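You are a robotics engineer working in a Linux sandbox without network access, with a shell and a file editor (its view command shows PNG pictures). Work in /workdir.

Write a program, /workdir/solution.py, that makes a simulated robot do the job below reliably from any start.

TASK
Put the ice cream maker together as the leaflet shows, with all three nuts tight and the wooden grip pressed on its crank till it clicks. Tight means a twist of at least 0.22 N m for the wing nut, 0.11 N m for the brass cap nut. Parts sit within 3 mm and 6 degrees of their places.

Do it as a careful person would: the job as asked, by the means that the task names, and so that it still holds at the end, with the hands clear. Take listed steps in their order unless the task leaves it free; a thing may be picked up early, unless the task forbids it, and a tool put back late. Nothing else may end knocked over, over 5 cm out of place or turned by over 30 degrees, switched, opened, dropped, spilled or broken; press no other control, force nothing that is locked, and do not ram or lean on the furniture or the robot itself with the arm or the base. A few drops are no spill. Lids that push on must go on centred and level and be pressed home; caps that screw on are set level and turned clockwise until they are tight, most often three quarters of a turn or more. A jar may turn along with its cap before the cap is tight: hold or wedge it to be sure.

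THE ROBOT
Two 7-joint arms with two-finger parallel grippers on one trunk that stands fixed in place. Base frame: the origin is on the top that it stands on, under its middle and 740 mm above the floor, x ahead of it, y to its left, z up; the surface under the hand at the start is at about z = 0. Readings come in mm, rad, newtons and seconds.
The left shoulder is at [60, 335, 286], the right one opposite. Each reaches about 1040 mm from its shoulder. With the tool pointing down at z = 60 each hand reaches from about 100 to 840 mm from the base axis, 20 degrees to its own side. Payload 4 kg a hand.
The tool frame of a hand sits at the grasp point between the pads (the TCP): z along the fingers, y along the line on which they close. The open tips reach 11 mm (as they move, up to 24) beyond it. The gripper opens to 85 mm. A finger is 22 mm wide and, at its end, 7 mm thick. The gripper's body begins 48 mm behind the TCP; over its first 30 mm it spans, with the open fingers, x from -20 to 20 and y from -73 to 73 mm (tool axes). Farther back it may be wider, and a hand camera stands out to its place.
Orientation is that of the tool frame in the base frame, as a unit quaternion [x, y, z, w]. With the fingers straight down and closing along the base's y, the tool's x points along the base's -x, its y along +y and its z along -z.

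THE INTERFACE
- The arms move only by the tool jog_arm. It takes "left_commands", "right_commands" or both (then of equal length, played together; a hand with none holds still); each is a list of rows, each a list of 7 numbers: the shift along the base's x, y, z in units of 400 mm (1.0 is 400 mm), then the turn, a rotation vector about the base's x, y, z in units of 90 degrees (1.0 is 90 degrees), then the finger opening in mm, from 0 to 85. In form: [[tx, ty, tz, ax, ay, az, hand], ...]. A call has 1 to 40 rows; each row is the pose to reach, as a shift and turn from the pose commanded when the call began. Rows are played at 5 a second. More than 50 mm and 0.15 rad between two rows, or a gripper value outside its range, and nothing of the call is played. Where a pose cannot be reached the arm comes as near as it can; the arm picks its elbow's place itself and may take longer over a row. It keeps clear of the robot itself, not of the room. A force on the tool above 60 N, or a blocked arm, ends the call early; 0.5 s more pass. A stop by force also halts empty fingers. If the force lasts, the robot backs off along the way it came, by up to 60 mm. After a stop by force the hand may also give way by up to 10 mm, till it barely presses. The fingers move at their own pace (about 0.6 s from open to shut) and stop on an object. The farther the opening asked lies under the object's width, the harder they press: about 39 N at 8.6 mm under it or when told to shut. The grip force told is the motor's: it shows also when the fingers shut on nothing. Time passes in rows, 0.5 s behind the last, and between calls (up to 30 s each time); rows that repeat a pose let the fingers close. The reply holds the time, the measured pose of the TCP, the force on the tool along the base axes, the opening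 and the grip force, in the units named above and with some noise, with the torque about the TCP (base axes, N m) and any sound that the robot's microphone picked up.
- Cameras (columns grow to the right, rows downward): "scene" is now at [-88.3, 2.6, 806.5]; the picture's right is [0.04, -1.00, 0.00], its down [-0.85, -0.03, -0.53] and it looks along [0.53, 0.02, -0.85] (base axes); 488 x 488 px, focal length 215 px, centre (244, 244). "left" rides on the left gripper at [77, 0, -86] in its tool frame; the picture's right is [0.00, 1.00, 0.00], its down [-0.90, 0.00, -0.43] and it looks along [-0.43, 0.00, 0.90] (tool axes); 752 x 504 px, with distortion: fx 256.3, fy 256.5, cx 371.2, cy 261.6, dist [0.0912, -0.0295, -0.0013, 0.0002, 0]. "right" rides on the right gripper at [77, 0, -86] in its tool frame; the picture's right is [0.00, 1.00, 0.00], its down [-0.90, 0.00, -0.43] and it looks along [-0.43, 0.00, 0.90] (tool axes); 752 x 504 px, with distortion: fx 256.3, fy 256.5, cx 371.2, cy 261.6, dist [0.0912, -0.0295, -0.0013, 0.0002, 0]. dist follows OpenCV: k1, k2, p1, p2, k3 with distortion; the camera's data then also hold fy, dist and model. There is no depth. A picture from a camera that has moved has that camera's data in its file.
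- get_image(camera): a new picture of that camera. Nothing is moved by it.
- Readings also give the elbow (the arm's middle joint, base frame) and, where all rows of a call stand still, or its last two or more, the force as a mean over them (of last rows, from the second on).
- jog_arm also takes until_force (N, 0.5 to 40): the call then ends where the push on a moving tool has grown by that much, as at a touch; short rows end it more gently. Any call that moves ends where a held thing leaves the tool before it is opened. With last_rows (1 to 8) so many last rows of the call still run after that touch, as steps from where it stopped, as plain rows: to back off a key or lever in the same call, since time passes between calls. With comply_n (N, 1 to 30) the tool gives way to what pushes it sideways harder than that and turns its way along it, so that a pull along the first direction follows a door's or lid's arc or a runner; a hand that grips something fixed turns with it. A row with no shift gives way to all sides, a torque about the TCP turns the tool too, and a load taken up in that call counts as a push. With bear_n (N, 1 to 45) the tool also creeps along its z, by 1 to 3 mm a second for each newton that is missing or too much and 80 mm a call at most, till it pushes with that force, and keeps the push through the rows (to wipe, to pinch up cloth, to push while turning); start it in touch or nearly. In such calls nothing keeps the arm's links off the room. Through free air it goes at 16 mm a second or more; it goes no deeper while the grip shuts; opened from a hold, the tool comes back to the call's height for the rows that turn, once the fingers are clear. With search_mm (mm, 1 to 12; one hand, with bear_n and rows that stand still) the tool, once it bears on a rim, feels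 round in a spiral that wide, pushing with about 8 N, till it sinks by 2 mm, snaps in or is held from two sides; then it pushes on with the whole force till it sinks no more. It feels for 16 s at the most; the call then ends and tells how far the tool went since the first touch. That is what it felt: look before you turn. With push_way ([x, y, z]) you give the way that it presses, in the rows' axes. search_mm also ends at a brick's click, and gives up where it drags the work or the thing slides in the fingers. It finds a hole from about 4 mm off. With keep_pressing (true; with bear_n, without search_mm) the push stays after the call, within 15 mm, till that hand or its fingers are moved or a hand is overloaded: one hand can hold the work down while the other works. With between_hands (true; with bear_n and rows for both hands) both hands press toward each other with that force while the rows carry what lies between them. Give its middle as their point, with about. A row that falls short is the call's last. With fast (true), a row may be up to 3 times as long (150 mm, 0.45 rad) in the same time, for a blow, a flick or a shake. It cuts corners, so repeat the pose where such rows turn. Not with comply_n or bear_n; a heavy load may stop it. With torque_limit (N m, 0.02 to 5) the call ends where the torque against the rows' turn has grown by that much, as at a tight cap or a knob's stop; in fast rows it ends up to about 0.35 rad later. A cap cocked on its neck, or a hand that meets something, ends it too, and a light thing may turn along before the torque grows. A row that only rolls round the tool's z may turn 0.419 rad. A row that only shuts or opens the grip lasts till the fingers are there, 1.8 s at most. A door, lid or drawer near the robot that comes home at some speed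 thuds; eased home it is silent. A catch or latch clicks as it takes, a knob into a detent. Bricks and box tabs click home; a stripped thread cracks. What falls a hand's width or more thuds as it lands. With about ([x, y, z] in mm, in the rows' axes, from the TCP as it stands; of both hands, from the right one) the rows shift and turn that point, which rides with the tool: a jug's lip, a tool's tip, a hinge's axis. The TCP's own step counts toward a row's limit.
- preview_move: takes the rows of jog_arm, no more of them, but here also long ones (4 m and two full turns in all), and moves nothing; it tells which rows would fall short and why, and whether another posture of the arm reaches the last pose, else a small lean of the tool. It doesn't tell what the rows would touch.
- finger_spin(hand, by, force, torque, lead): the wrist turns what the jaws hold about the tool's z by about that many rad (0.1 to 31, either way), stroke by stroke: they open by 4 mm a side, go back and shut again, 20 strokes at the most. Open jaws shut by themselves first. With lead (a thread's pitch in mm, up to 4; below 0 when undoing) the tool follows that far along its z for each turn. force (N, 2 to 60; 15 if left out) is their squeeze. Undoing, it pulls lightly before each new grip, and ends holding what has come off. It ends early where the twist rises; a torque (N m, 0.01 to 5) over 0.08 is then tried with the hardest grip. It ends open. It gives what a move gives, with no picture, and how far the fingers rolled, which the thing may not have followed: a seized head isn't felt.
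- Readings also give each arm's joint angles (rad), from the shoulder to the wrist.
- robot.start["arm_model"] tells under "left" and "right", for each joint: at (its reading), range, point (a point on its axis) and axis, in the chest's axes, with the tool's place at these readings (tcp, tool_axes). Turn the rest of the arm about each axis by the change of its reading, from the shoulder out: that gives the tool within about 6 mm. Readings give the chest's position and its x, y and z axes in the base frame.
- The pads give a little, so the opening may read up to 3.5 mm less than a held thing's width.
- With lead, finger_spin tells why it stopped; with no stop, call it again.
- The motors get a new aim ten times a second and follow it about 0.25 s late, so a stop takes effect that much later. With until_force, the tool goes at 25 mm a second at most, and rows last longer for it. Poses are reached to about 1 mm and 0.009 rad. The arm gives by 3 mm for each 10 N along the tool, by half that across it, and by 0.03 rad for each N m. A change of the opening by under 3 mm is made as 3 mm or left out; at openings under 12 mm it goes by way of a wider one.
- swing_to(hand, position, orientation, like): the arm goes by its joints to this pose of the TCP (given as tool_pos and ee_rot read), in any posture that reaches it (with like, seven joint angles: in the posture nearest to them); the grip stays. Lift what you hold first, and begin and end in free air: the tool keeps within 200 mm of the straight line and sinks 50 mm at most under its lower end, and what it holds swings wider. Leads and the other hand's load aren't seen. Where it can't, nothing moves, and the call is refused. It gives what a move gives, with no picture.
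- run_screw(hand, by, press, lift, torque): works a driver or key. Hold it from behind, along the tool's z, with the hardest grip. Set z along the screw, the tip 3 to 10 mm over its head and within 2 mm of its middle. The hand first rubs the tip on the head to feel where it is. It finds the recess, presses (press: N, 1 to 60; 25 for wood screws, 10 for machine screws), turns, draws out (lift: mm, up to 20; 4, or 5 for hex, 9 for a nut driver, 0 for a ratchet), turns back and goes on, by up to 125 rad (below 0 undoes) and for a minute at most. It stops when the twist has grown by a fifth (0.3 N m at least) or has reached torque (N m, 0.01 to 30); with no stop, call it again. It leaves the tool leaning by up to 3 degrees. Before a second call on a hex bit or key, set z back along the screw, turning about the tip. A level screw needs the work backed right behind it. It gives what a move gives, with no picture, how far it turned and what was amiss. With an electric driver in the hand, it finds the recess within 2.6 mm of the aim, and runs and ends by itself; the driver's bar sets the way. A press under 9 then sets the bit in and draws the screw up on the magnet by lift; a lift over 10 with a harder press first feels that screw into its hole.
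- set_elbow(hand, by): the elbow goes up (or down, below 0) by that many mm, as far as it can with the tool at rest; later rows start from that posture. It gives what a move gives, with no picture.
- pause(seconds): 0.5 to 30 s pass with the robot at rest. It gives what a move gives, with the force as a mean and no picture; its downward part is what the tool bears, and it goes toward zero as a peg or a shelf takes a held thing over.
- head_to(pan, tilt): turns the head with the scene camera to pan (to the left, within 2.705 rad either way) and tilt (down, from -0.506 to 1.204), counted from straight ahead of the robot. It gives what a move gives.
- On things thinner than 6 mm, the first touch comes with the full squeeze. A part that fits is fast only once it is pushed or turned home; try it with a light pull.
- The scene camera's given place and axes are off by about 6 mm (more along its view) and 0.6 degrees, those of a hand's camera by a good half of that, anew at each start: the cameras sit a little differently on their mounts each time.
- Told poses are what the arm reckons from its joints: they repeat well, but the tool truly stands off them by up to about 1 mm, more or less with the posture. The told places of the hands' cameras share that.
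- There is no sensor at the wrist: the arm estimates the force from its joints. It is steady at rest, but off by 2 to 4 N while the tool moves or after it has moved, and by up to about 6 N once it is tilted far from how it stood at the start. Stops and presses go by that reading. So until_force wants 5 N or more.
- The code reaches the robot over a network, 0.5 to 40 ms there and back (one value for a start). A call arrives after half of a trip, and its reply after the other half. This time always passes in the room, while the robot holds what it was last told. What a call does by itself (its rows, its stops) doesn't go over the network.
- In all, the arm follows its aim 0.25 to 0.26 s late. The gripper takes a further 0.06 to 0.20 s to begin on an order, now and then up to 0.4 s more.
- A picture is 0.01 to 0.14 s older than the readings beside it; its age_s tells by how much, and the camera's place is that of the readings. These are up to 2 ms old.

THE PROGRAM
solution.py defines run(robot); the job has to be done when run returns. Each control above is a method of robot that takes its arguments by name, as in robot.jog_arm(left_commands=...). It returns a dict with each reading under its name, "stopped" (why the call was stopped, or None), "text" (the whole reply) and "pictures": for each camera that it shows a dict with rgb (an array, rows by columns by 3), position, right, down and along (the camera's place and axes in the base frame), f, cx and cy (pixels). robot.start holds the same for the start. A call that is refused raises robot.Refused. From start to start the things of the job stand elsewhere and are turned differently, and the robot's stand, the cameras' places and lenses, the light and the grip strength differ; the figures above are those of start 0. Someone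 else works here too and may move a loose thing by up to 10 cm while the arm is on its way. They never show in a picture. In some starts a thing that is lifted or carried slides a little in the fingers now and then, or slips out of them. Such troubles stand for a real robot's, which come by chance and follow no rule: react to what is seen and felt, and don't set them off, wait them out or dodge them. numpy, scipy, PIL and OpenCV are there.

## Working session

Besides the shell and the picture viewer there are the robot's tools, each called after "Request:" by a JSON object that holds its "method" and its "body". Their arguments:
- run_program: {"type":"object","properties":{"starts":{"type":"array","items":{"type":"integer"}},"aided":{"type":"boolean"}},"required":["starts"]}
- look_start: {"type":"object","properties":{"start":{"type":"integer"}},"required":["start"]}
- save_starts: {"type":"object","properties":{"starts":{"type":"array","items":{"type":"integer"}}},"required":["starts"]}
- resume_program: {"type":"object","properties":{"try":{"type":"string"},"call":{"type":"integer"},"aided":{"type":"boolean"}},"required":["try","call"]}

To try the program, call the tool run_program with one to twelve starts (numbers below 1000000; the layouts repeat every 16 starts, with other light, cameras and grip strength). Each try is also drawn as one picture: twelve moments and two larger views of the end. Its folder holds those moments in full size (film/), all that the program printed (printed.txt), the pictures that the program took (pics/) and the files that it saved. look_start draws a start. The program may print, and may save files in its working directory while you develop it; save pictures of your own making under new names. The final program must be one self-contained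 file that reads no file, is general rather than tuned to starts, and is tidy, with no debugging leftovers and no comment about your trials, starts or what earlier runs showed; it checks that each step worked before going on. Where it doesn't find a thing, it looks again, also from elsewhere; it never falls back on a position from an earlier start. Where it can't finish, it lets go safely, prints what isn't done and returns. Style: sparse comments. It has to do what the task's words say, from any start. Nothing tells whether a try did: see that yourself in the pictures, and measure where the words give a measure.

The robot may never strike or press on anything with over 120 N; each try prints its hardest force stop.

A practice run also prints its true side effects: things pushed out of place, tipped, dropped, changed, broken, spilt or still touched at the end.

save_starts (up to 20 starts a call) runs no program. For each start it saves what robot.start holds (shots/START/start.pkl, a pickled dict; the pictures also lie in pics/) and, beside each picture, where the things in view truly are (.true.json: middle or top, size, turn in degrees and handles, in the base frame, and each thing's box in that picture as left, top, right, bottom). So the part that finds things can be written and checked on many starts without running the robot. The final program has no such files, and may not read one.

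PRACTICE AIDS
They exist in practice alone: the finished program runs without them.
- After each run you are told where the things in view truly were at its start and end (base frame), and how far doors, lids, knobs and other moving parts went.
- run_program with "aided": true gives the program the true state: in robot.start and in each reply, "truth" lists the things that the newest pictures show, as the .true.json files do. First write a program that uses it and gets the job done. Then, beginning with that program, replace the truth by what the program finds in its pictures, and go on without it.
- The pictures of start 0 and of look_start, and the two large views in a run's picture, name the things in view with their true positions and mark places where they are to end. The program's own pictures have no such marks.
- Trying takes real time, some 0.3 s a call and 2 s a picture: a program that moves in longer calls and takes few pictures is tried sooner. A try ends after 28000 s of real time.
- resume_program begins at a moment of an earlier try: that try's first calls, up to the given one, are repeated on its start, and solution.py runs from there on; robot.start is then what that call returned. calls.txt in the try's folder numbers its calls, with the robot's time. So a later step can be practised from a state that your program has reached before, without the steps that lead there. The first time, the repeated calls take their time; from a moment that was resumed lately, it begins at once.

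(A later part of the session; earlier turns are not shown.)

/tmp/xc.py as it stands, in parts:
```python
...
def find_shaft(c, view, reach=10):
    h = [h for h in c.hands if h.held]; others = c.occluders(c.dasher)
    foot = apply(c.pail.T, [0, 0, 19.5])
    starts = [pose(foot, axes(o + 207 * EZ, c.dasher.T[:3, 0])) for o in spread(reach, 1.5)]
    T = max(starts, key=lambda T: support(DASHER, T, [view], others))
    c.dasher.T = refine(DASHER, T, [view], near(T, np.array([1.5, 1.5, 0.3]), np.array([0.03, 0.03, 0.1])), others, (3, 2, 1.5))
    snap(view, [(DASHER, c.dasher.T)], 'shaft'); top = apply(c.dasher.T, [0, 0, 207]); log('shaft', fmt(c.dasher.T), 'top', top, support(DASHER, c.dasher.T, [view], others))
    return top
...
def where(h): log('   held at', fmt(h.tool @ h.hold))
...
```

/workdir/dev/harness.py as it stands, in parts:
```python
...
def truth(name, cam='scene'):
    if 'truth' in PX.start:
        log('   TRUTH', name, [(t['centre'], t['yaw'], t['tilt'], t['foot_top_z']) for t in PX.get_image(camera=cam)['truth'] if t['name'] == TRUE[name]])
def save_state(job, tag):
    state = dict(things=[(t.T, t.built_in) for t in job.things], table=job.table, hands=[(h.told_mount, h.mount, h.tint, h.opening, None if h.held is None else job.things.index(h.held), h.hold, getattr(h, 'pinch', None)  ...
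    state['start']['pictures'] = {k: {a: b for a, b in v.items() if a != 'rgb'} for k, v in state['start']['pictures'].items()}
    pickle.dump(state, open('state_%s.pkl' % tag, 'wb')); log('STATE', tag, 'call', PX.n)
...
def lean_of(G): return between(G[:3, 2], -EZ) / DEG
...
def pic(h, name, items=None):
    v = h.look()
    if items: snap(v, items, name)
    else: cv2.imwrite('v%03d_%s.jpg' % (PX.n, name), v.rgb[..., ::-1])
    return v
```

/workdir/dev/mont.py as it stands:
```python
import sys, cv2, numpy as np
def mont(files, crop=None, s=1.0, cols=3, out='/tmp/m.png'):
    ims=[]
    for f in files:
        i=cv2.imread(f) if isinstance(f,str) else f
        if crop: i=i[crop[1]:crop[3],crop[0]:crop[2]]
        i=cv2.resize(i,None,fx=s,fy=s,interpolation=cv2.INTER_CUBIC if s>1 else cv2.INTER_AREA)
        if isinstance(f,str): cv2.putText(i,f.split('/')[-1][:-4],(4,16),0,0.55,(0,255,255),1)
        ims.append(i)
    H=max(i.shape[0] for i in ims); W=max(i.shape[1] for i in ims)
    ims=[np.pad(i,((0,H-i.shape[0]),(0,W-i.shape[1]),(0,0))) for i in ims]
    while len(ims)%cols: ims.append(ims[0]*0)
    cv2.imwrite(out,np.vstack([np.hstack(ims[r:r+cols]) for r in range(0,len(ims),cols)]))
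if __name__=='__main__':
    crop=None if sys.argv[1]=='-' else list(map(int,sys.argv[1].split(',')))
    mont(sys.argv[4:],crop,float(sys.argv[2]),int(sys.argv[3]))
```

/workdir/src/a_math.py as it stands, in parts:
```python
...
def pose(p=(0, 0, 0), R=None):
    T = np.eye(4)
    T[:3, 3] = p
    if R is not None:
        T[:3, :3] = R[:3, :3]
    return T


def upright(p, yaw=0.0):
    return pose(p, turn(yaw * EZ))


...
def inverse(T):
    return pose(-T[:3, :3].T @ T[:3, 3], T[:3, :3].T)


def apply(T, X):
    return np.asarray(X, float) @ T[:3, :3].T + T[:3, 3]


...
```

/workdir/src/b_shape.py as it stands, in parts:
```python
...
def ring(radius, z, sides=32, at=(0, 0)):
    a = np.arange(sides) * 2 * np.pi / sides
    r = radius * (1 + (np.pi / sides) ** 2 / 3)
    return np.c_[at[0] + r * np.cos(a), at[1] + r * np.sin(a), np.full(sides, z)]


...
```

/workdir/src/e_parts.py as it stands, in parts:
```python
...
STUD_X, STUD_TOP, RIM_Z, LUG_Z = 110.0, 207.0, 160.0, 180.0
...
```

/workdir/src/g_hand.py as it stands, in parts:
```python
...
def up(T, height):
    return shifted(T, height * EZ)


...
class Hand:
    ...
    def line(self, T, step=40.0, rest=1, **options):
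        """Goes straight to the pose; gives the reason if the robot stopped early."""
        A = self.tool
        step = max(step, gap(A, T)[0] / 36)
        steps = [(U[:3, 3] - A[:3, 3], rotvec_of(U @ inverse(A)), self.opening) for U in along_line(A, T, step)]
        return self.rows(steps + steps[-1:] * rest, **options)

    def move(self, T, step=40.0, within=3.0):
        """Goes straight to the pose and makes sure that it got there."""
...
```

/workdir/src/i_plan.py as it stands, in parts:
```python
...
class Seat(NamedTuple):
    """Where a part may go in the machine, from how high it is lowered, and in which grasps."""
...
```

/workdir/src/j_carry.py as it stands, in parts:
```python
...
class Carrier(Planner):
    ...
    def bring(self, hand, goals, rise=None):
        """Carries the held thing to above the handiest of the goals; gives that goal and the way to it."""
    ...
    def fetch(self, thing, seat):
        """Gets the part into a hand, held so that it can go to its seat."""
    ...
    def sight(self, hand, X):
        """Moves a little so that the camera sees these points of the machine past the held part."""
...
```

```bash
cd /workdir; cat src/i_plan.py src/j_carry.py; cat dev/harness.py; cat /tmp/xc.py /tmp/x8.py; cat dev/mk.py dev/show.sh dev/build.sh
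```

```text
# ---------------------------------------------------------------- choosing grasps

STAND_OFF = 65.0
BULGES = np.r_[np.concatenate(WRIST), box(-30, 30, -45, 45, -100, -58), box(-14, 14, -50, 50, -38, -22)]
BULGES = BULGES[ConvexHull(BULGES).vertices]


class Access(NamedTuple):
    """How a hand gets to a grasp: with open fingers from behind, with the thing from above."""
    cost: float
    tool: np.ndarray
    opening: float
    lift: np.ndarray
    behind: np.ndarray
    above: np.ndarray


class Seat(NamedTuple):
    """Where a part may go in the machine, from how high it is lowered, and in which grasps."""
    poses: np.ndarray
    rise: float
    allows: object


class Plan(NamedTuple):
    """One carry: to the part's seat if goals is None, else to one of the goals on the table."""
    cost: float
    hand: Hand
    grasp: np.ndarray
    pinch: Pinch
    goals: object


def awkwardness(hand, poses, grasps):
    """A quick estimate of the cost of each grasp (columns) at each pose (rows)."""
    R = poses[:, :3, :3].transpose(0, 2, 1)
    places, pointing = grasps[:, :3, 3] @ R + poses[:, None, :3, 3], grasps[:, :3, 2] @ R
    upward = np.einsum("pi,gij->pgj", poses[:, 2, :3], grasps[:, :3, :3])
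    possible = (upward[..., 2] < 0.05) & (np.abs(upward[..., 1]) < 0.6)
    upward, places, pointing = upward[possible], places[possible], pointing[possible]
    lowest = places[:, 2] + (upward @ BULGES.T).min(1)
    cost = np.full(possible.shape, np.inf)
    cost[possible] = np.where(lowest > 7, hand.arm.strain(places, pointing), np.inf) + (
        (np.arccos(np.clip(-upward[:, 2], -1, 1)) / 0.9) ** 2 + (upward[:, 1] / 0.3) ** 2
        + np.maximum(20 - lowest, 0) / 8)
    return cost


class Planner(Cell):
    """Chooses how to take a part and where to put it down on the way."""

    def access(self, hand, thing, T, grasp, width, rise=None):
        """The way to the grasp with the thing at T: lying about, or in its seat if rise is given."""
        kind, tool = thing.kind, T @ grasp
        obstacles = self.obstacles(thing)
        if not is_clear(*carried(hand_balls(round(width)), tool), obstacles):
            return None
        way = [back(tool, share * STAND_OFF) for share in (0, 0.15, 0.4, 0.7, 1)]
        for play, cost in ((20, 0.0), (12, 0.7), (7, 3.0)):
            opening = round(width + play)
            balls = carried(hand_balls(opening), way)
            if is_clear(*balls, [*obstacles, (kind.bulk, T)]):
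                break
        else:
            return None
        loose = self.obstacles(thing, *self.boards)
        cost += 0.8 * sum(not is_clear(*balls, loose, margin) for margin in (3, 8))
        lift = (rise or 50) * EZ
        if rise is None:
            load = np.r_[hand_balls(round(width)), kind.balls_at(inverse(grasp))]
            for aside in (0 * EZ, *ring(20, 0, 8), None):
                if aside is None:
                    cost += 5
                elif is_clear(*carried(load, [shifted(tool, k * (lift + aside)) for k in (0.3, 0.6, 1)]), loose):
                    lift = lift + aside
                    break
        found = hand.posture_for(tool, obstacles, ([way[-1]], [shifted(tool, lift)]))
        if found is None:
            return None
        return Access(cost + 0.5 * hand.arm.cost(np.array(found)).max(), tool, opening, lift, *found[1:])

    def free_spots(self, thing, count=4):
        """Level places with room around them, as points on the table or on a board."""
        X = grid(np.arange(200.0, 720, 15), np.arange(-420.0, 520, 15), [0])
        reach = thing.kind.radius + 12
        room = depth_within(self.table, X) - reach
        cost = np.where(room > 30, 2 * np.maximum(1 - room / 130, 0) ** 2, np.inf)
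        cost += np.min([((norm(X - hand.arm.shoulder) - 580) / 200) ** 2 for hand in self.hands], 0)
        for board in set(self.about()) & set(self.boards):
            within = (SLAB.max(0) - np.abs(apply(inverse(board.T), X)))[:, :2].min(1)
            cost[np.abs(within) < 0.7 * reach + 8] = np.inf
            X[within > 0, 2] = SLAB[:, 2].max()
        for shape, T in self.obstacles(thing):
            skin = apply(T, np.concatenate(shape.skins))
            skin = skin[skin[:, 2] > (9.5 if shape.solids[0] is SLAB else 0)]
            room = cKDTree(skin[:, :2]).query(X[:, :2])[0] - reach
            cost += np.where(room > 10, 3 * np.maximum(1 - room / (50 + min(skin[:, 2].max(), 150)), 0) ** 2, np.inf)
        spots = []
        while len(spots) < count and np.isfinite(cost.min()):
            spots.append((X[cost.argmin()], cost.min()))
            cost[norm(X - spots[-1][0]) < 90] = np.inf
        return spots

    def stopovers(self, thing):
        """Poses to put the thing down in, with their costs: upright ones, then ones lying as now."""
        kind, upward = thing.kind, thing.T[2, :3]
        usual = min(kind.rests[0], key=lambda rest: -max(rest @ twin for twin in (upward, upward * [-1, -1, 1])))
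        if kind.folds == 0:
            usual = unit(upward * [1, 1, 0]) * norm(usual[:2]) + usual[2] * EZ
        elif usual[:2] @ upward[:2] < 0:
            usual = usual * [-1, -1, 1]
        spots = self.free_spots(thing)
        for way_up in [EZ] * (kind is not dasher_kind) + [usual] * bool(usual[2] < 0.9):
            found = [(shifted(kind.resting(way_up, yaw, spot[2]), spot * [1, 1, 0]), cost)
                     for spot, cost in spots for yaw in np.arange(24) * 15 * DEG]
            if found:
                yield np.array([T for T, _ in found]), np.array([cost for _, cost in found])

    def plan(self, thing, seat, regrasp_cost):
        """The first carry of the cheapest way from where the thing lies to its seat."""
        grasps, pinches = thing.kind.grasps
        own = np.array([pinch.cost for pinch in pinches])
        allowed = np.array([seat.allows(grasp, pinch) for grasp, pinch in zip(grasps, pinches)])
        goals = seat.poses
        onward = {hand: awkwardness(hand, goals, grasps) + np.where(allowed, 0, np.inf) for hand in self.hands}
        for poses, costs in self.stopovers(thing):
            there = {hand: awkwardness(hand, poses, grasps) for hand in self.hands}
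            rest = np.min([(there[hand] + own + onward[hand].min(0)).min(1) for hand in self.hands], 0)
            onward = {hand: np.r_[onward[hand], there[hand] + (rest + 0.5 * costs + regrasp_cost)[:, None]]
                      for hand in self.hands}
            goals = np.r_[goals, poses]
        options = []
        for hand in self.hands:
            first = awkwardness(hand, thing.T[None], grasps)[0] + own
            total = first + onward[hand].min(0)
            options += [(total[k], first[k], hand, k) for k in np.flatnonzero(np.isfinite(total))]
        best = Plan(np.inf, None, None, None, None)
        for estimate, first, hand, k in sorted(options, key=lambda option: option[0])[:500]:
            if estimate + 0.6 > best.cost:
                break
            pick = self.access(hand, thing, thing.T, grasps[k], pinches[k].width)
            order = np.argsort(onward[hand][:, k])[:40]
            order = order[np.isfinite(onward[hand][order, k])]
            for j in order if pick else ():
                cost = first + pick.cost + onward[hand][j, k]
                if cost + 0.3 > best.cost:
                    break
                final = j < len(seat.poses)
                put = self.access(hand, thing, goals[j], grasps[k], pinches[k].width, seat.rise if final else None)
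                if put and cost + put.cost < best.cost:
                    others = order[(order >= len(seat.poses)) & (onward[hand][order, k] < onward[hand][j, k] + 1)]
                    best = Plan(cost + put.cost, hand, grasps[k], pinches[k], None if final else goals[[j, *others]])
        if best.hand is None:
            raise Trouble(f"no way to take hold of the {thing.kind.name}")
        return best


# ---------------------------------------------------------------- taking and carrying parts

LEVELS = np.array([0.0, 8.0, 18.0])


class Slipped(Trouble):
    """A part has left the fingers."""


def settled(kind, T):
    """The pose with small errors of tilt and height taken out."""
    if kind.floor == 0 or between(T[:3, 2], EZ) < (3.5 if kind.radius > 45 else 9) * DEG:
        T = turned(T, np.cross(T[:3, 2], EZ), apply(T, kind.shape.middle))
    drop = LEVELS - kind.lowest(T)
    drop = drop[np.abs(drop).argmin()]
    return up(T, drop) if abs(drop) < 3.5 else T


def in_fingers(tool, hold, pinch, shift, swing):
    """A prior for a held thing, which can slide along the pads and swing about their line."""
    def prior(T):
        H = inverse(tool) @ T
        return np.r_[(apply(H, pinch.point) - apply(hold, pinch.point)) / [shift, 0.5, shift],
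                     rotvec_of(H @ inverse(hold)) / [0.02, swing, 0.03]]
    return prior


class Carrier(Planner):
    """Takes parts, checks how they sit in the fingers, and puts them down."""

    def pinpoint(self, thing, view):
        """Corrects a resting thing's place from one close view."""
        T = settled(thing.kind, thing.T)
        prior = near(T, np.array([5, 5, 0.3]), np.array([0.01, 0.01, 0.1]))
        self.shift(thing, refine(thing.kind.shape, T, [view], prior, self.occluders(thing)))

    def pick(self, thing, plan, views):
        """Takes the thing and lifts it; tells whether it is in the fingers."""
        hand, grasp, pinch = plan.hand, plan.grasp, plan.pinch
        way = self.access(hand, thing, thing.T, grasp, pinch.width)
        hand.other.park()
        hand.travel(way.behind)
        for _ in range(3):
            hand.jaws(way.opening)
            views = self.study(thing, [*views, hand.look()])
            if not views:
                return False
            self.pinpoint(thing, views[-1])
            way = self.access(hand, thing, thing.T, grasp, pinch.width)
            far, angle = gap(back(way.tool, STAND_OFF), hand.tool) if way else (np.inf, 0)
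            if far > 30 or angle > 0.3:
                return False
            if far < 7 and way.opening == hand.opening:
                break
            hand.move(back(way.tool, STAND_OFF))
        hand.move(back(way.tool, 25), within=1.5)
        touched = hand.line(way.tool, step=3, rest=2, until_force=8)
        if not touched:
            hand.jaws(0)
        if touched or not pinch.width - 4.5 < max(hand.width, 0.1) < pinch.width + 3 or hand.width < 1:
            self.let_go(hand, way.opening)
            return False
        hold = inverse(hand.tool) @ thing.T
        across = hold[:3, :3] @ pinch.way
        hold = turned(hold, np.cross(across, EY * np.sign(across[1])), apply(hold, pinch.point))
        hand.held, hand.hold, hand.pinch = thing, shifted(hold, -apply(hold, pinch.point) * EY), pinch
        thing.T = None
        hand.line(shifted(hand.tool, way.lift), step=12)
        self.check_hold(hand)
        return True

    def let_go(self, hand, opening, distance=STAND_OFF):
        if hand.held is not None:
            hand.held.T, hand.held = hand.tool @ hand.hold, None
        hand.jaws(opening)
        hand.line(back(hand.tool, distance), step=15)

    def check_hold(self, hand):
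        """Measures how the part sits in the fingers; gives the picture."""
        view = hand.look()
        thing, pinch = hand.held, hand.pinch
        kind = thing.kind
        if hand.width < max(1, pinch.width - 8):
            hand.held = None
            raise Slipped(f"the {kind.name} slipped out of the fingers")
        T = view.tool @ hand.hold
        fit = refine(kind.shape, T, [view], in_fingers(view.tool, hand.hold, pinch, 0.7, 0.05))
        best = (support(kind.shape, fit, [view]) + 0.06, fit)
        shifts = grid(np.arange(-8, 8.1), [0], np.arange(-8, 14.1)) @ view.tool[:3, :3].T
        swung = [slide(kind.shape, turned(T, angle * DEG * view.tool[:3, 1], apply(T, pinch.point)), [view], shifts)
                 for angle in range(-40, 41, 4)]
        for _, start in sorted(swung, key=lambda item: -item[0])[:3]:
            fit = refine(kind.shape, start, [view], in_fingers(view.tool, hand.hold, pinch, 4, 0.4))
            best = max(best, (support(kind.shape, fit, [view]), fit), key=lambda item: item[0])
        hand.hold = inverse(view.tool) @ kind.twin(best[1], T)
        return view

    def bring(self, hand, goals, rise=None):
        """Carries the held thing to above the handiest of the goals; gives that goal and the way to it."""
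        grasp = inverse(hand.hold)
        costs = awkwardness(hand, goals, grasp[None])[:, 0] + (0.02 if rise is None else 0) * np.arange(len(goals))
        best = (np.inf, None, None)
        for j in np.argsort(costs):
            if costs[j] >= best[0]:
                break
            way = self.access(hand, hand.held, goals[j], grasp, hand.pinch.width, rise)
            if way and costs[j] + way.cost < best[0]:
                best = (costs[j] + way.cost, goals[j], way)
        if best[1] is None:
            raise Trouble(f"no way to bring the {hand.held.kind.name} there")
        hand.travel(best[2].above)
        return best[1:]

    def set_down(self, hand, goals):
        goal, way = self.bring(hand, goals)
        self.check_hold(hand)
        tool = goal @ inverse(hand.hold)
        hand.move(up(tool, 12))
        hand.line(up(tool, -0.8), step=1.5, rest=2, until_force=6)
        self.let_go(hand, way.opening)

    def fetch(self, thing, seat):
        """Gets the part into a hand, held so that it can go to its seat."""
        for attempt in range(9):
            views = self.examine(thing)
            thing.T = settled(thing.kind, thing.T)
            plan = self.plan(thing, seat, 3 + 0.5 * attempt)
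            if self.pick(thing, plan, views):
                if plan.goals is None:
                    return plan.hand
                self.set_down(plan.hand, plan.goals)
        raise Trouble(f"the {thing.kind.name} is not to be had")

    def sight(self, hand, X):
        """Moves a little so that the camera sees these points of the machine past the held part."""
        A, obstacles = hand.tool, self.obstacles()
        ahead = unit((A @ hand.mount)[:3, 2] * [1, 1, 0])
        options = []
        for along, across, rise in grid([0, 40, 80, -40, -80, -120], [0, -45, 45], [0, 50]):
            T = shifted(A, along * ahead + across * np.cross(EZ, ahead) + rise * EZ)
            view = hand.view_from(T)
            shown = view.shows(X, [(hand.held.kind.shape, T @ hand.hold)] if hand.held else ())
            shown &= view.inside(view.project(X), 25)
            options.append((gap(A, T)[0] / 500 + 0.6 * between(view.eye - X.mean(0), EZ) - 2 * shown.mean(), T))
        for _, T in sorted(options, key=lambda option: option[0]):
            if hand.arm.follow(hand.q, T) is not None and hand.line_clear(A, T, obstacles):
                hand.move(T)
                break
        view = self.check_hold(hand) if hand.held else hand.look()
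        if not self.follow(self.pail, [view]) and not self.seek(self.pail, [view], self.pail.middle):
            raise Trouble("the pail is not where it was")
        self.pinpoint(self.pail, view)
        return view


# ================= dev harness
import base64, pickle, time, traceback
np.set_printoptions(precision=1, suppress=True, linewidth=220)
LOG = open('log.txt', 'w')
class Proxy:
    def __init__(s, robot): s.r, s.start, s.Refused, s.n, s.t = robot, robot.start, robot.Refused, CALL0, 0
    def __getattr__(s, name):
        def call(**kw):
            try: o = getattr(s.r, name)(**kw)
            except s.Refused as e: log('REFUSED', name, e); raise
            if name == 'swing_to' and (o['stopped'] or np.abs(np.array(kw['like']) - o[kw['hand'] + '_joint angles']).max() > 0.3): log('SWING', o[kw['hand'] + '_joint angles'], np.round(kw['like'], 2).tolist(), np.round(kw['position']))
            s.n += 1; s.t = o.get('time', s.t)
            extra = {k: v for k, v in o.items() if not any(x in k for x in ('tool_pos', 'ee_rot', 'wrist_force', '_moment', '_width', 'grasp_force', 'joint', 'elbow', 'chest', 'head', 'truth', 'pictures', 'text', 'time', 'stopped', 'mean force', 'taken', 'stops so far'))}
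            if name != 'get_image' and (extra or o['stopped'] or len(kw) > 1 and name == 'jog_arm'):
                h = kw.get('hand') or ('left' if 'left_commands' in kw else 'right')
                log('    ', name, h[0], {k: v for k, v in kw.items() if 'commands' not in k and k not in ('position', 'orientation', 'like', 'hand')}, o[h + '_tool_pos'], 'F', o[h + '_wrist_force'], 'Mz', o[h + '_moment'][2], 'w', o[h + '_width'], (o['stopped'] or '').replace('stopped in ', '').replace('the commanded pose now lies on the row', '')[:110], extra or '')
            return o
        return call
def log(*a):
    print('%3d %4.0fs' % (PX.n, PX.t), *a, file=LOG, flush=True)
def fmt(x):
    if isinstance(x, Thing): return x.kind.name
    if isinstance(x, Kind): return x.name
    if isinstance(x, Hand): return x.side
    if isinstance(x, np.ndarray) and x.shape == (4, 4): return '%s z%s yaw %.1f' % (x[:3, 3], np.array2string(x[:3, 2], precision=3), heading(x[:3, 0]) / DEG)
    if isinstance(x, (float, np.floating)): return '%.2f' % x
    if isinstance(x, (list, tuple)): return '(' + ', '.join(fmt(y) for y in x) + ')' if len(x) < 3 and not any(isinstance(y, View) for y in x) else '[%d]' % len(x)
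    if isinstance(x, (bool, np.bool_, int, str)) or x is None: return str(x)
    return '.'
def watch(owner, name, after=None):
    f = owner[name] if isinstance(owner, dict) else getattr(owner, name)
    def g(*a, **k):
        t = time.process_time()
        try: r = f(*a, **k)
        except Trouble as e: log(name, 'TROUBLE', e); raise
        t = time.process_time() - t
        log(name, *[fmt(x) for x in a if isinstance(x, (Thing, Kind))], '->', fmt(r), after(r, *a) or '' if after else '', '(%.1fs)' % t if t > 1.5 else '')
        return r
    if isinstance(owner, dict): owner[name] = g
    else: setattr(owner, name, g)
def snap(view, items, name):
    c = view.project(apply(items[0][1], items[0][0].middle)); half = int(np.clip(view.f[0] * norm(items[0][0].points - items[0][0].middle).max() / norm(apply(items[0][1], items[0][0].middle) - view.eye) * 1.3 + 25, 60, 300)); s = 260 / half
    M = np.array([[s, 0, 260 - s * c[0]], [0, s, 260 - s * c[1]]]); im = cv2.warpAffine(view.rgb[..., ::-1], M, (520, 520), flags=cv2.INTER_CUBIC)
    for k, (shape, T) in enumerate(items):
        for u in view.contour(shape, T, step=max(1, 7 / s))[1] @ M[:, :2].T + M[:, 2]:
            cv2.circle(im, tuple((u * 16).astype(int).tolist()), 16, [(255, 255, 0), (255, 0, 255), (0, 255, 255)][k % 3], -1, cv2.LINE_AA, 4)
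    cv2.imwrite('v%03d_%s.jpg' % (PX.n, name.replace(' ', '')), im)
    pickle.dump((view.picture, view.camera, view.tool, view.tint, [T for _, T in items], getattr(view, 'width', 85)), open('v%03d_%s.pkl' % (PX.n, name.replace(' ', '')), 'wb'))
TRUE = {'pail': 'ice cream pail', 'can': 'cream can', 'dasher': 'dasher', 'lid': 'can lid', 'frame': 'cross frame', 'crank': 'crank arm', 'cap nut': 'brass cap nut', 'grip': 'crank grip', 'wing nut': 'wing nut'}
def truth(name, cam='scene'):
    if 'truth' in PX.start:
        log('   TRUTH', name, [(t['centre'], t['yaw'], t['tilt'], t['foot_top_z']) for t in PX.get_image(camera=cam)['truth'] if t['name'] == TRUE[name]])
def save_state(job, tag):
    state = dict(things=[(t.T, t.built_in) for t in job.things], table=job.table, hands=[(h.told_mount, h.mount, h.tint, h.opening, None if h.held is None else job.things.index(h.held), h.hold, getattr(h, 'pinch', None) and tuple(h.pinch)) for h in job.hands], start={k: START[k] for k in ('arm_model', 'chest position', 'pictures')}, call=PX.n)
    state['start']['pictures'] = {k: {a: b for a, b in v.items() if a != 'rgb'} for k, v in state['start']['pictures'].items()}
    pickle.dump(state, open('state_%s.pkl' % tag, 'wb')); log('STATE', tag, 'call', PX.n)
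def make(cls, robot):
    global PX, START
    PX = Proxy(robot); START = PX.start
    if STATE is None: return cls(PX)
    state = pickle.loads(base64.b64decode(STATE)); START = PX.start = {**PX.start, **state['start']}
    for k in HANDS: START['pictures'][k]['rgb'] = np.zeros((504, 752, 3), np.uint8)
    job = cls(PX); job.table, job.calibrated = state['table'], True
    for t, x in zip(job.things, state['things']): t.T, t.built_in = x
    for h, x in zip(job.hands, state['hands']):
        h.told_mount, h.mount, h.tint, h.opening, k, h.hold, p = x; h.held = None if k is None else job.things[k]; h.pinch = p and Pinch(*p)
    return job

def _studied(r, c, t, views):
    if t.T is not None: snap(views[-1], [(t.kind.shape, t.T)], t.kind.name); return fmt(t.T) + ' like ' + ' '.join('%.2f' % likeness(t.kind, t.T, [v], c.occluders(t)) for v in views[-3:])
watch(Cell, 'study', _studied)
watch(Cell, 'survey')
def _held(r, c, h):
    snap(r, [(h.held.kind.shape, r.tool @ h.hold)], 'hold_' + h.held.kind.name)
    return '%s pinch at %s axis %s w %.1f sup %.2f' % (h.held.kind.name, apply(h.hold, h.pinch.point), np.array2string(h.hold[:3, 2], precision=3), h.width, support(h.held.kind.shape, r.tool @ h.hold, [r]))
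watch(Carrier, 'check_hold', _held)
def _planned(p, c, t, *a):
    A = t.T @ p.grasp
    return '%s cost %.1f lean %.0f/%.0f pinch %s w%.0f at %s %s' % (p.hand.side, p.cost, between(A[:3, 2], -EZ) / DEG, np.arcsin(A[2, 1]) / DEG, p.pinch.point, p.pinch.width, apply(inverse(p.grasp), p.pinch.point), 'final' if p.goals is None else fmt(p.goals[0]))
watch(Planner, 'plan', _planned)
def _pinned(r, c, t, v):
    snap(v, [(t.kind.shape, t.T)], 'pin_' + t.kind.name); return fmt(t.T)
watch(Carrier, 'pinpoint', _pinned)
watch(Carrier, 'pick')
def lean_of(G): return between(G[:3, 2], -EZ) / DEG
def around(T): return np.array([T @ upright(0, a) for a in np.arange(24) * 15 * DEG])
def pic(h, name, items=None):
    v = h.look()
    if items: snap(v, items, name)
    else: cv2.imwrite('v%03d_%s.jpg' % (PX.n, name), v.rgb[..., ::-1])
    return v
def run(robot):
    c = make(Carrier, robot)
    try: go(c)
    except Exception: log(traceback.format_exc()[-600:])
def find_shaft(c, view, reach=10):
    h = [h for h in c.hands if h.held]; others = c.occluders(c.dasher)
    foot = apply(c.pail.T, [0, 0, 19.5])
    starts = [pose(foot, axes(o + 207 * EZ, c.dasher.T[:3, 0])) for o in spread(reach, 1.5)]
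    T = max(starts, key=lambda T: support(DASHER, T, [view], others))
    c.dasher.T = refine(DASHER, T, [view], near(T, np.array([1.5, 1.5, 0.3]), np.array([0.03, 0.03, 0.1])), others, (3, 2, 1.5))
    snap(view, [(DASHER, c.dasher.T)], 'shaft'); top = apply(c.dasher.T, [0, 0, 207]); log('shaft', fmt(c.dasher.T), 'top', top, support(DASHER, c.dasher.T, [view], others))
    return top
def still(h, n=3, **kw): return h.rows([(0 * EZ, 0 * EZ, h.opening)] * n, **kw)
def where(h): log('   held at', fmt(h.tool @ h.hold))
def do_can(c):
    views = c.examine(c.pail); c.pail.T = settled(pail_kind, c.pail.T)
    seat = Seat(around(c.pail.T @ pose([0, 0, 16])), 170, lambda G, p: lean_of(G) < 20)
    h = c.fetch(c.can, seat)
    goal, way = c.bring(h, seat.poses, seat.rise); P0 = c.pail.T
    c.sight(h, apply(c.pail.T, ring(95, 160, 16))); goal = c.pail.T @ inverse(P0) @ goal
    tool = goal @ inverse(h.hold)
    h.move(up(tool, 170)); h.move(up(tool, 25)); h.line(up(tool, -4), step=2, until_force=7)
    where(h); c.let_go(h, way.opening); c.can.built_in = True; c.can.T = goal
    truth('can'); save_state(c, 'can')
def do_dasher(c):
    seat = Seat(around(c.pail.T @ pose([0, 0, 19.5])), 165, lambda G, p: p.point[2] > 150 and lean_of(G) < 65 and G[2, 0] < 0.01)
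    h = c.fetch(c.dasher, seat)
    goal, way = c.bring(h, seat.poses, seat.rise); P0 = c.pail.T
    c.sight(h, apply(c.pail.T, ring(95, 160, 16))); goal = c.pail.T @ inverse(P0) @ goal; truth('pail')
    tool = goal @ inverse(h.hold)
    h.move(up(tool, 150)); truth('dasher'); 
    assert not h.line(up(tool, 15), step=5, until_force=7)
    h.line(up(tool, -8), step=1, until_force=6); where(h)
    c.let_go(h, way.opening); c.dasher.built_in = True; truth('dasher'); save_state(c, 'dasher')
def do_lid(c):
    seat = Seat(around(c.pail.T @ pose([0, 0, 154])), 95, lambda G, p: lean_of(G) < 20)
    h = c.fetch(c.lid, seat)
    goal, way = c.bring(h, seat.poses, seat.rise); P0 = c.pail.T; save_state(c, 'lid_held')
    v = c.sight(h, apply(c.pail.T, np.r_[ring(10, 226, 8), ring(48, 161, 8)])); goal = c.pail.T @ inverse(P0) @ goal
    top = find_shaft(c, v); off = (top - goal[:3, 3]) * [1, 1, 0]
    tool = goal @ inverse(h.hold)
    h.move(up(shifted(tool, off), 85)); 
    assert not h.line(up(shifted(tool, off), 50), step=3, until_force=6)
    h.line(up(tool, 16), step=3, until_force=8); truth('lid'); truth('dasher')
    h.line(up(tool, -8), step=1, until_force=6); where(h); truth('lid')
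    for f in (12, 20, 30):
        still(h, 8, bear_n=f); where(h); truth('lid')
    c.let_go(h, way.opening, 80); c.lid.built_in = True; truth('lid'); truth('dasher')
    pic(h, 'after', [(LID, c.lid.T)]); save_state(c, 'lid')
def go(c):
    do_can(c); do_dasher(c); do_lid(c)
"""mk.py [-r run tag] files... : builds a dev solution.py (src + harness + files)"""
import sys, glob, base64, pickle, py_compile
a = sys.argv[1:]; head = 'STATE, CALL0 = None, 0\n'
if a and a[0] == '-r':
    b = open(f'/workdir/runs/{a[1]}/state_{a[2]}.pkl', 'rb').read(); n = pickle.loads(b)['call']
    head = f'STATE, CALL0 = {base64.b64encode(b)!r}, {n}\nTAG0 = {a[2]!r}\n'; print('resume', a[1], 'call', n); a = a[3:]
else: head += 'TAG0 = None\n'
s = ''.join(open(f).read() for f in sorted(glob.glob('/workdir/src/*.py'))) + '\n' + head + ''.join(open(f).read() for f in ['/workdir/dev/harness.py', *a])
open('/workdir/solution.py', 'w').write(s); py_compile.compile('/workdir/solution.py', doraise=True)
#!/bin/sh
# show.sh [run] : log of the newest (or given) run without plain moves, and a montage of its overlays
R=${1:-$(ls -d /workdir/runs/* | tail -1)}; [ -d "$R" ] || R=/workdir/runs/$1
cut -c1-${W:-230} $R/log.txt | tail -${N:-70}; cat $R/printed.txt | tail -5
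F=$(ls $R/v*.jpg 2>/dev/null | tail -${P:-15}); [ -n "$F" ] && python3 /workdir/dev/mont.py - ${S:-0.6} 5 $F
#!/bin/sh
cd /workdir; cat src/*.py "$@" > solution.py; python3 -m py_compile solution.py
```

```bash
cd /workdir; ls runs | tail -8; sed -n 55,70p runs/021_start26/calls.txt | cut -c1-200; N=200 W=200 P=0 dev/show.sh 021_start26 | tail -75; ls start0/pics; ls shots/26 shots/26/pics
```

```text
015_start30
015_start31
016_start28
017_start28
018_start28
019_start28
020_start28
021_start26
55 152.0 s get_image
56 153.2 s jog_arm
57 156.0 s jog_arm
58 157.5 s jog_arm
59 159.2 s jog_arm
60 160.0 s jog_arm
61 160.0 s get_image
62 162.7 s jog_arm
63 169.6 s swing_to
64 173.5 s swing_to
65 177.5 s swing_to
66 179.4 s jog_arm
67 180.6 s jog_arm
68 181.3 s jog_arm
69 181.4 s get_image
70 183.7 s jog_arm
 34  105s study pail -> [1] [ 310.2 -170.1    1. ] z[0.001 0.001 1.   ] yaw -44.9 like 0.81 
 37  108s study pail -> [2] [ 310.  -170.3    1.2] z[0.001 0.002 1.   ] yaw -45.1 like 0.82 0.86 
 41  113s study can -> [1] [137.2 -42.6   6.5] z[-0.075 -0.09   0.993] yaw -12.2 like 0.88 
 46  126s study can -> [2] [138.2 -42.1   7.1] z[-0.075 -0.09   0.993] yaw -12.2 like 0.88 0.80 
 46  126s plan can -> [5] left cost 0.1 lean 7/-2 pinch [ 34.8 -34.8 135. ] w2 at [ 0.   0.  12.8] final 
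 55  152s study can -> [3] [139.8 -41.8   6.5] z[-0.086 -0.09   0.992] yaw -12.2 like 0.87 0.81 0.89 
 55  152s pinpoint can -> None [139.5 -41.6   6.1] z[-0.087 -0.091  0.992] yaw -12.2 
 57  156s      jog_arm l {'until_force': 8} [153.7, -95.9, 151.4] F [0.2, -1.0, 1.6] Mz 0.15 w 22.4  
 61  160s check_hold -> . can pinch at [-0.5  0.4 13.7] axis [-0.007 -0.008 -1.   ] w 3.2 sup 0.90 
 61  160s pick can -> True  
 62  163s REFUSED swing_to it found no way there; nothing moved
 63  170s REFUSED swing_to it found no way there; nothing moved
 69  181s check_hold -> . can pinch at [-0.4  0.7 13.5] axis [-0.007 -0.009 -1.   ] w 3.2 sup 0.88 
 69  181s pinpoint pail -> None [ 311.4 -170.9    0.1] z[-0.005  0.005  1.   ] yaw -45.0 
 72  189s      jog_arm l {'until_force': 7} [322.7, -123.3, 164.6] F [0.4, -1.3, -2.0] Mz 0.04 w 3.6 row 16 (left hand): the force on the tool changed by as much as was asked; 's line, as far along as
 72  189s    held at [ 311.4 -170.9   16.2] z[-0.004  0.003  1.   ] yaw 120.4
 75  193s    TRUTH can [([311.0, -170.0, 89.0], -94.0, 0, [16.0, 161.0])]
 75  193s STATE can call 75
 81  213s study dasher -> [1] [429.3  -3.1  32.5] z[-0.968  0.252 -0.001] yaw -104.6 like 0.77 
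 86  225s study dasher -> [2] [429.3  -2.8  33.3] z[-0.966  0.257 -0.003] yaw -105.1 like 0.78 0.83 
 86  225s plan dasher -> [5] right cost 2.4 lean 45/-1 pinch [  0.   0. 168.] w10 at [ 0.  -0.  12.9] final 
 95  257s study dasher -> [3] [429.2  -3.2  33. ] z[-0.967  0.256 -0.002] yaw -104.9 like 0.78 0.80 0.80 
 95  257s pinpoint dasher -> None [427.6  -4.1  32.8] z[-0.967  0.253  0.005] yaw -104.4 
 97  261s      jog_arm r {'until_force': 8} [256.3, 40.2, 42.9] F [-0.4, -1.3, 1.8] Mz 0.34 w 29.6  
101  265s check_hold -> . dasher pinch at [-0.2  0.2 15.4] axis [-0.706  0.009 -0.708] w 10.0 sup 0.90 
101  265s pick dasher -> True  
107  280s check_hold -> . dasher pinch at [-0.6  0.2 16. ] axis [-0.709  0.001 -0.706] w 10.0 sup 0.87 
107  280s pinpoint pail -> None [ 311.  -171.2    0.1] z[0.001 0.003 1.   ] yaw -44.7 
108  280s    TRUTH pail [([311.0, -170.0, 104.0], 135.0, 0, [0.0, 207.0])]
110  283s    TRUTH dasher [([311.0, -172.0, 274.0], -120.0, 0, [170.0, 377.0])]
111  289s      jog_arm r {'until_force': 7} [308.2, -159.3, 213.5] F [0.7, -1.2, -0.8] Mz 0.12 w 10.0  
112  294s      jog_arm r {'until_force': 6} [308.4, -158.8, 197.8] F [-1.3, -0.1, 0.2] Mz 0.36 w 10.0 row 20 (right hand): the force on the tool changed by as much as was asked; 's line, as far along 
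112  294s    held at [ 311.7 -170.6   19. ] z[-0.002  0.002  1.   ] yaw 60.4
115  297s    TRUTH dasher [([312.0, -170.0, 123.0], -119.0, 0, [20.0, 227.0])]
115  297s STATE dasher call 115
121  307s study lid -> [1] [ 498.4 -294.4   11. ] z[ 0.004 -0.007  1.   ] yaw 9.2 like 0.93 
125  314s study lid -> [2] [ 497.9 -293.9   10.2] z[ 0.01 -0.02  1.  ] yaw 9.2 like 0.93 0.87 
125  314s plan lid -> [5] right cost 1.1 lean 0/0 pinch [ 0.  0. 19.] w29 at [ 0.   0.  17.6] final (3.1s)
131  324s study lid -> [3] [ 497.8 -294.    10.2] z[ 0.005 -0.013  1.   ] yaw 9.2 like 0.92 0.88 0.89 
131  324s pinpoint lid -> None [ 497.7 -293.2    8.4] z[ 0.004 -0.014  1.   ] yaw 9.2 
133  328s      jog_arm r {'until_force': 8} [497.9, -293.8, 45.5] F [-0.4, -0.7, 1.3] Mz 0.12 w 49.1  
137  332s check_hold -> . lid pinch at [ 0.9  0.1 17.1] axis [-0.01   0.005 -1.   ] w 29.2 sup 0.91 
137  332s pick lid -> True  
140  340s STATE lid_held call 140
143  342s check_hold -> . lid pinch at [ 1.2 -0.4 17.1] axis [-0.007 -0.009 -1.   ] w 29.2 sup 0.90 
143  342s pinpoint pail -> None [ 309.8 -170.3    0.3] z[ 0.004 -0.001  1.   ] yaw -45.0 
143  342s shaft [ 310.1 -171.1   19.8] z[0.01  0.001 1.   ] yaw 60.7 top [ 312.1 -170.8  226.8] 0.8110159139118303
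145  348s      jog_arm r {'until_force': 6} [311.5, -172.0, 240.7] F [-0.3, -0.7, -0.8] Mz 0.03 w 29.2  
146  351s      jog_arm r {'until_force': 8} [309.5, -171.6, 206.2] F [0.0, 0.0, 0.1] Mz 0.17 w 29.2  
147  351s    TRUTH lid [([309.0, -172.0, 182.0], -129.0, 1, [168.0, 196.0])]
148  351s    TRUTH dasher [([310.0, -172.0, 123.0], -119.0, 1, [19.0, 228.0])]
149  355s      jog_arm r {'until_force': 6} [310.5, -171.1, 191.9] F [0.3, 0.4, 0.9] Mz 0.12 w 27.5 row 18 (right hand): the force on the tool changed by as much as was asked; 's line, as far along as
149  355s    held at [ 311.1 -170.2  155.8] z[ 0.008 -0.003  1.   ] yaw 105.1
150  355s    TRUTH lid [([310.0, -171.0, 167.0], -119.0, 2, [153.0, 182.0])]
151  357s      jog_arm r {'bear_n': 12} [310.7, -170.8, 190.3] F [0.4, -0.8, 10.1] Mz 0.02 w 27.5  
151  357s    held at [ 311.5 -170.1  154.2] z[0.003 0.005 1.   ] yaw 104.9
152  357s    TRUTH lid [([310.0, -171.0, 166.0], -119.0, 0, [153.0, 179.0])]
153  360s      jog_arm r {'bear_n': 20} [310.8, -170.7, 190.3] F [-1.4, -2.1, 17.6] Mz 0.04 w 27.5  
153  360s    held at [ 311.6 -170.   154.2] z[0.003 0.003 1.   ] yaw 105.1
154  360s    TRUTH lid [([310.0, -171.0, 166.0], -119.0, 0, [153.0, 179.0])]
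155  362s      jog_arm r {'bear_n': 30} [311.1, -170.6, 188.9] F [-2.6, -3.9, 29.0] Mz 0.15 w 27.5  
155  362s    held at [ 312.1 -169.7  152.8] z[-0.002 -0.002  1.   ] yaw 105.1
156  362s    TRUTH lid [([311.0, -171.0, 166.0], -120.0, 0, [153.0, 179.0])]
159  366s    TRUTH lid [([311.0, -171.0, 166.0], -120.0, 0, [153.0, 179.0])]
160  366s    TRUTH dasher [([312.0, -171.0, 123.0], -120.0, 0, [20.0, 227.0])]
162  366s STATE lid call 162
000_left.json
000_left.png
000_right.json
000_right.png
000_scene.json
000_scene.png
shots/26:
pics
start.pkl

shots/26/pics:
000_left.json
000_left.png
000_left.true.json
000_right.json
000_right.png
000_right.true.json
000_scene.json
000_scene.png
000_scene.true.json
```

```bash
cd /workdir; cp /tmp/xc.py dev/xc.py; cat >> /tmp/xc.py <<'EOF'
def do_frame(c):
    seat = Seat(np.array([c.pail.T @ upright([0, 0, LUG_Z], a) for a in (0, np.pi)]), 60, lambda G, p: lean_of(G) < 20)
    h = c.fetch(c.frame, seat)
    goal, way = c.bring(h, seat.poses, seat.rise); P0 = c.pail.T; save_state(c, 'frame_held')
    return h, goal, way, P0
EOF
cat > /tmp/x9.py <<'EOF'
def go(c):
    c.lid.T = c.pail.T @ pose([0, 0, 153])
    truth('lid'); truth('pail')
    h, goal, way, P0 = do_frame(c)
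    v = c.sight(h, apply(c.pail.T, np.r_[ring(3, 207, 4, (110, 0)), ring(3, 207, 4, (-110, 0))])); goal = c.pail.T @ inverse(P0) @ goal
    cv2.imwrite('v%03d_full.jpg' % PX.n, v.rgb[..., ::-1])
    top = find_shaft(c, v, 3)
    tool = goal @ inverse(h.hold)
    h.move(up(tool, 55), within=1); v = pic(h, 'above'); truth('frame'); truth('pail')
    h.line(up(tool, 33), step=2, until_force=6); where(h);  v = pic(h, 'above2'); truth('frame')
    h.line(up(tool, -3), step=1.5, until_force=6); where(h); truth('frame'); pic(h, 'down')
    save_state(c, 'frame_down')
EOF
python3 dev/mk.py -r 021_start26 lid /tmp/xc.py /tmp/x9.py
```

```text
resume 021_start26 call 162
```

Request:
{"method": "resume_program", "body": {"try": "021_start26", "call": 162, "aided": true}}

```text
start 26: the program ran to its end; ended at 422 s after 39 calls; force stops 0; side effects: ic bridge is still touched; picture: runs/022_start26/film.png
truly, at the start (base frame, mm): ice cream pail middle [311.0, -170.0, 104.0], turned 135.0 degrees; cream can middle [135.0, -48.0, 78.0], turned 133.0 degrees; dasher middle [330.0, 24.0, 32.0], turned 75.0 degrees; can lid middle [498.0, -294.0, 21.0], turned 135.0 degrees; cross frame middle [674.0, -339.0, 29.0], turned 44.0 degrees; crank arm middle [569.0, -234.0, 26.0], turned 135.0 degrees; wing nut middle [721.0, -374.0, 8.0], turned 110.0 degrees; wing nut middle [655.0, -130.0, 16.0], turned 25.0 degrees; brass cap nut middle [534.0, -43.0, 10.0], turned -162.0 degrees; crank grip middle [717.0, -167.0, 16.0], turned 45.0 degrees; ice cream maker leaflet middle [370.0, -550.0, 133.0], turned 139.0 degrees
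truly, at the end (base frame, mm): ice cream pail middle [311.0, -170.0, 104.0], turned 135.0 degrees; cream can middle [311.0, -169.0, 89.0], turned -94.0 degrees; dasher middle [311.0, -170.0, 123.0], turned -120.0 degrees; can lid middle [311.0, -171.0, 166.0], turned -120.0 degrees; cross frame middle [311.0, -170.0, 193.0], turned 135.0 degrees; crank arm middle [569.0, -234.0, 26.0], turned 135.0 degrees; wing nut middle [655.0, -130.0, 16.0], turned 25.0 degrees; brass cap nut middle [534.0, -43.0, 10.0], turned -162.0 degrees; crank grip middle [717.0, -167.0, 16.0], turned 45.0 degrees; ice cream parts board middle [590.0, -272.0, 9.0], turned 135.0 degrees; ice cream parts board middle [217.0, 113.0, 9.0], turned 135.0 degrees; ice cream maker leaflet middle [370.0, -550.0, 133.0], turned 139.0 degrees
truly, parts that move: toaster browning dial turns from 0 (shut) to 250 (open) degrees: 100 at the start, 100 to 100 on the way, 100 at the end; toaster cancel button slides from 0 (shut) to 2 (open) mm: -0 at the start, -0 to -0 on the way, -0 at the end
```

```bash
cd /workdir; dev/show.sh
```

```text
163    0s    TRUTH lid [([311.0, -171.0, 166.0], -120.0, 0, [153.0, 179.0])]
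164    0s    TRUTH pail [([311.0, -170.0, 104.0], 135.0, 0, [0.0, 207.0])]
170  377s study frame -> [1] [ 675.1 -339.    17.9] z[ 0.014 -0.016  1.   ] yaw -135.9 like 0.92 
173  386s study frame -> [2] [ 673.2 -338.7   19.5] z[ 0.019 -0.018  1.   ] yaw -136.1 like 0.91 0.93 
173  386s plan frame -> [5] right cost 0.3 lean 0/-0 pinch [ 0.  0. 13.] w35 at [ 0.   0.  14.5] final 
177  394s study frame -> [3] [ 673.7 -339.1   19. ] z[ 0.015 -0.012  1.   ] yaw -136.1 like 0.91 0.93 0.93 
177  394s pinpoint frame -> None [ 674.  -339.4   18.4] z[0.004 0.003 1.   ] yaw -136.0 
179  398s      jog_arm r {'until_force': 8} [674.3, -338.7, 46.0] F [0.1, 0.4, 0.5] Mz 0.0 w 55.3  
183  402s check_hold -> . frame pinch at [ 0.5 -0.  14.8] axis [-0.003 -0.    -1.   ] w 33.2 sup 0.90 
183  402s pick frame -> True  
185  407s STATE frame_held call 185
188  409s check_hold -> . frame pinch at [ 0.6  0.  14.7] axis [-0.002 -0.002 -1.   ] w 33.2 sup 0.94 
188  409s pinpoint pail -> None [ 310.5 -169.3    0. ] z[ 0.004 -0.003  1.   ] yaw -44.9 
188  409s shaft [ 310.5 -169.3   19.5] z[-0.014  0.     1.   ] yaw 60.8 top [ 307.5 -169.3  226.5] 0.0
192  412s    TRUTH frame [([312.0, -171.0, 246.0], 135.0, 1, [234.0, 258.0])]
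193  412s    TRUTH pail [([311.0, -170.0, 104.0], 135.0, 0, [0.0, 207.0])]
194  415s      jog_arm r {'until_force': 6} [311.1, -170.0, 240.5] F [0.4, -0.8, -2.5] Mz -0.15 w 33.2  
194  415s    held at [ 310.7 -169.6  212.8] z[ 0.002 -0.001  1.   ] yaw -45.0
197  416s    TRUTH frame [([312.0, -170.0, 223.0], 135.0, 1, [211.0, 236.0])]
198  421s      jog_arm r {'until_force': 6} [311.2, -170.1, 209.3] F [-0.6, -1.5, -1.6] Mz 0.12 w 33.2 row 24 (right hand): the force on the tool changed by as much as was asked; 's line, as far along as the tool  
198  421s    held at [ 310.7 -169.6  181.6] z[ 0.004 -0.004  1.   ] yaw -44.7
199  421s    TRUTH frame [([311.0, -170.0, 192.0], 135.0, 0, [181.0, 204.0])]
201  422s STATE frame_down call 201
```

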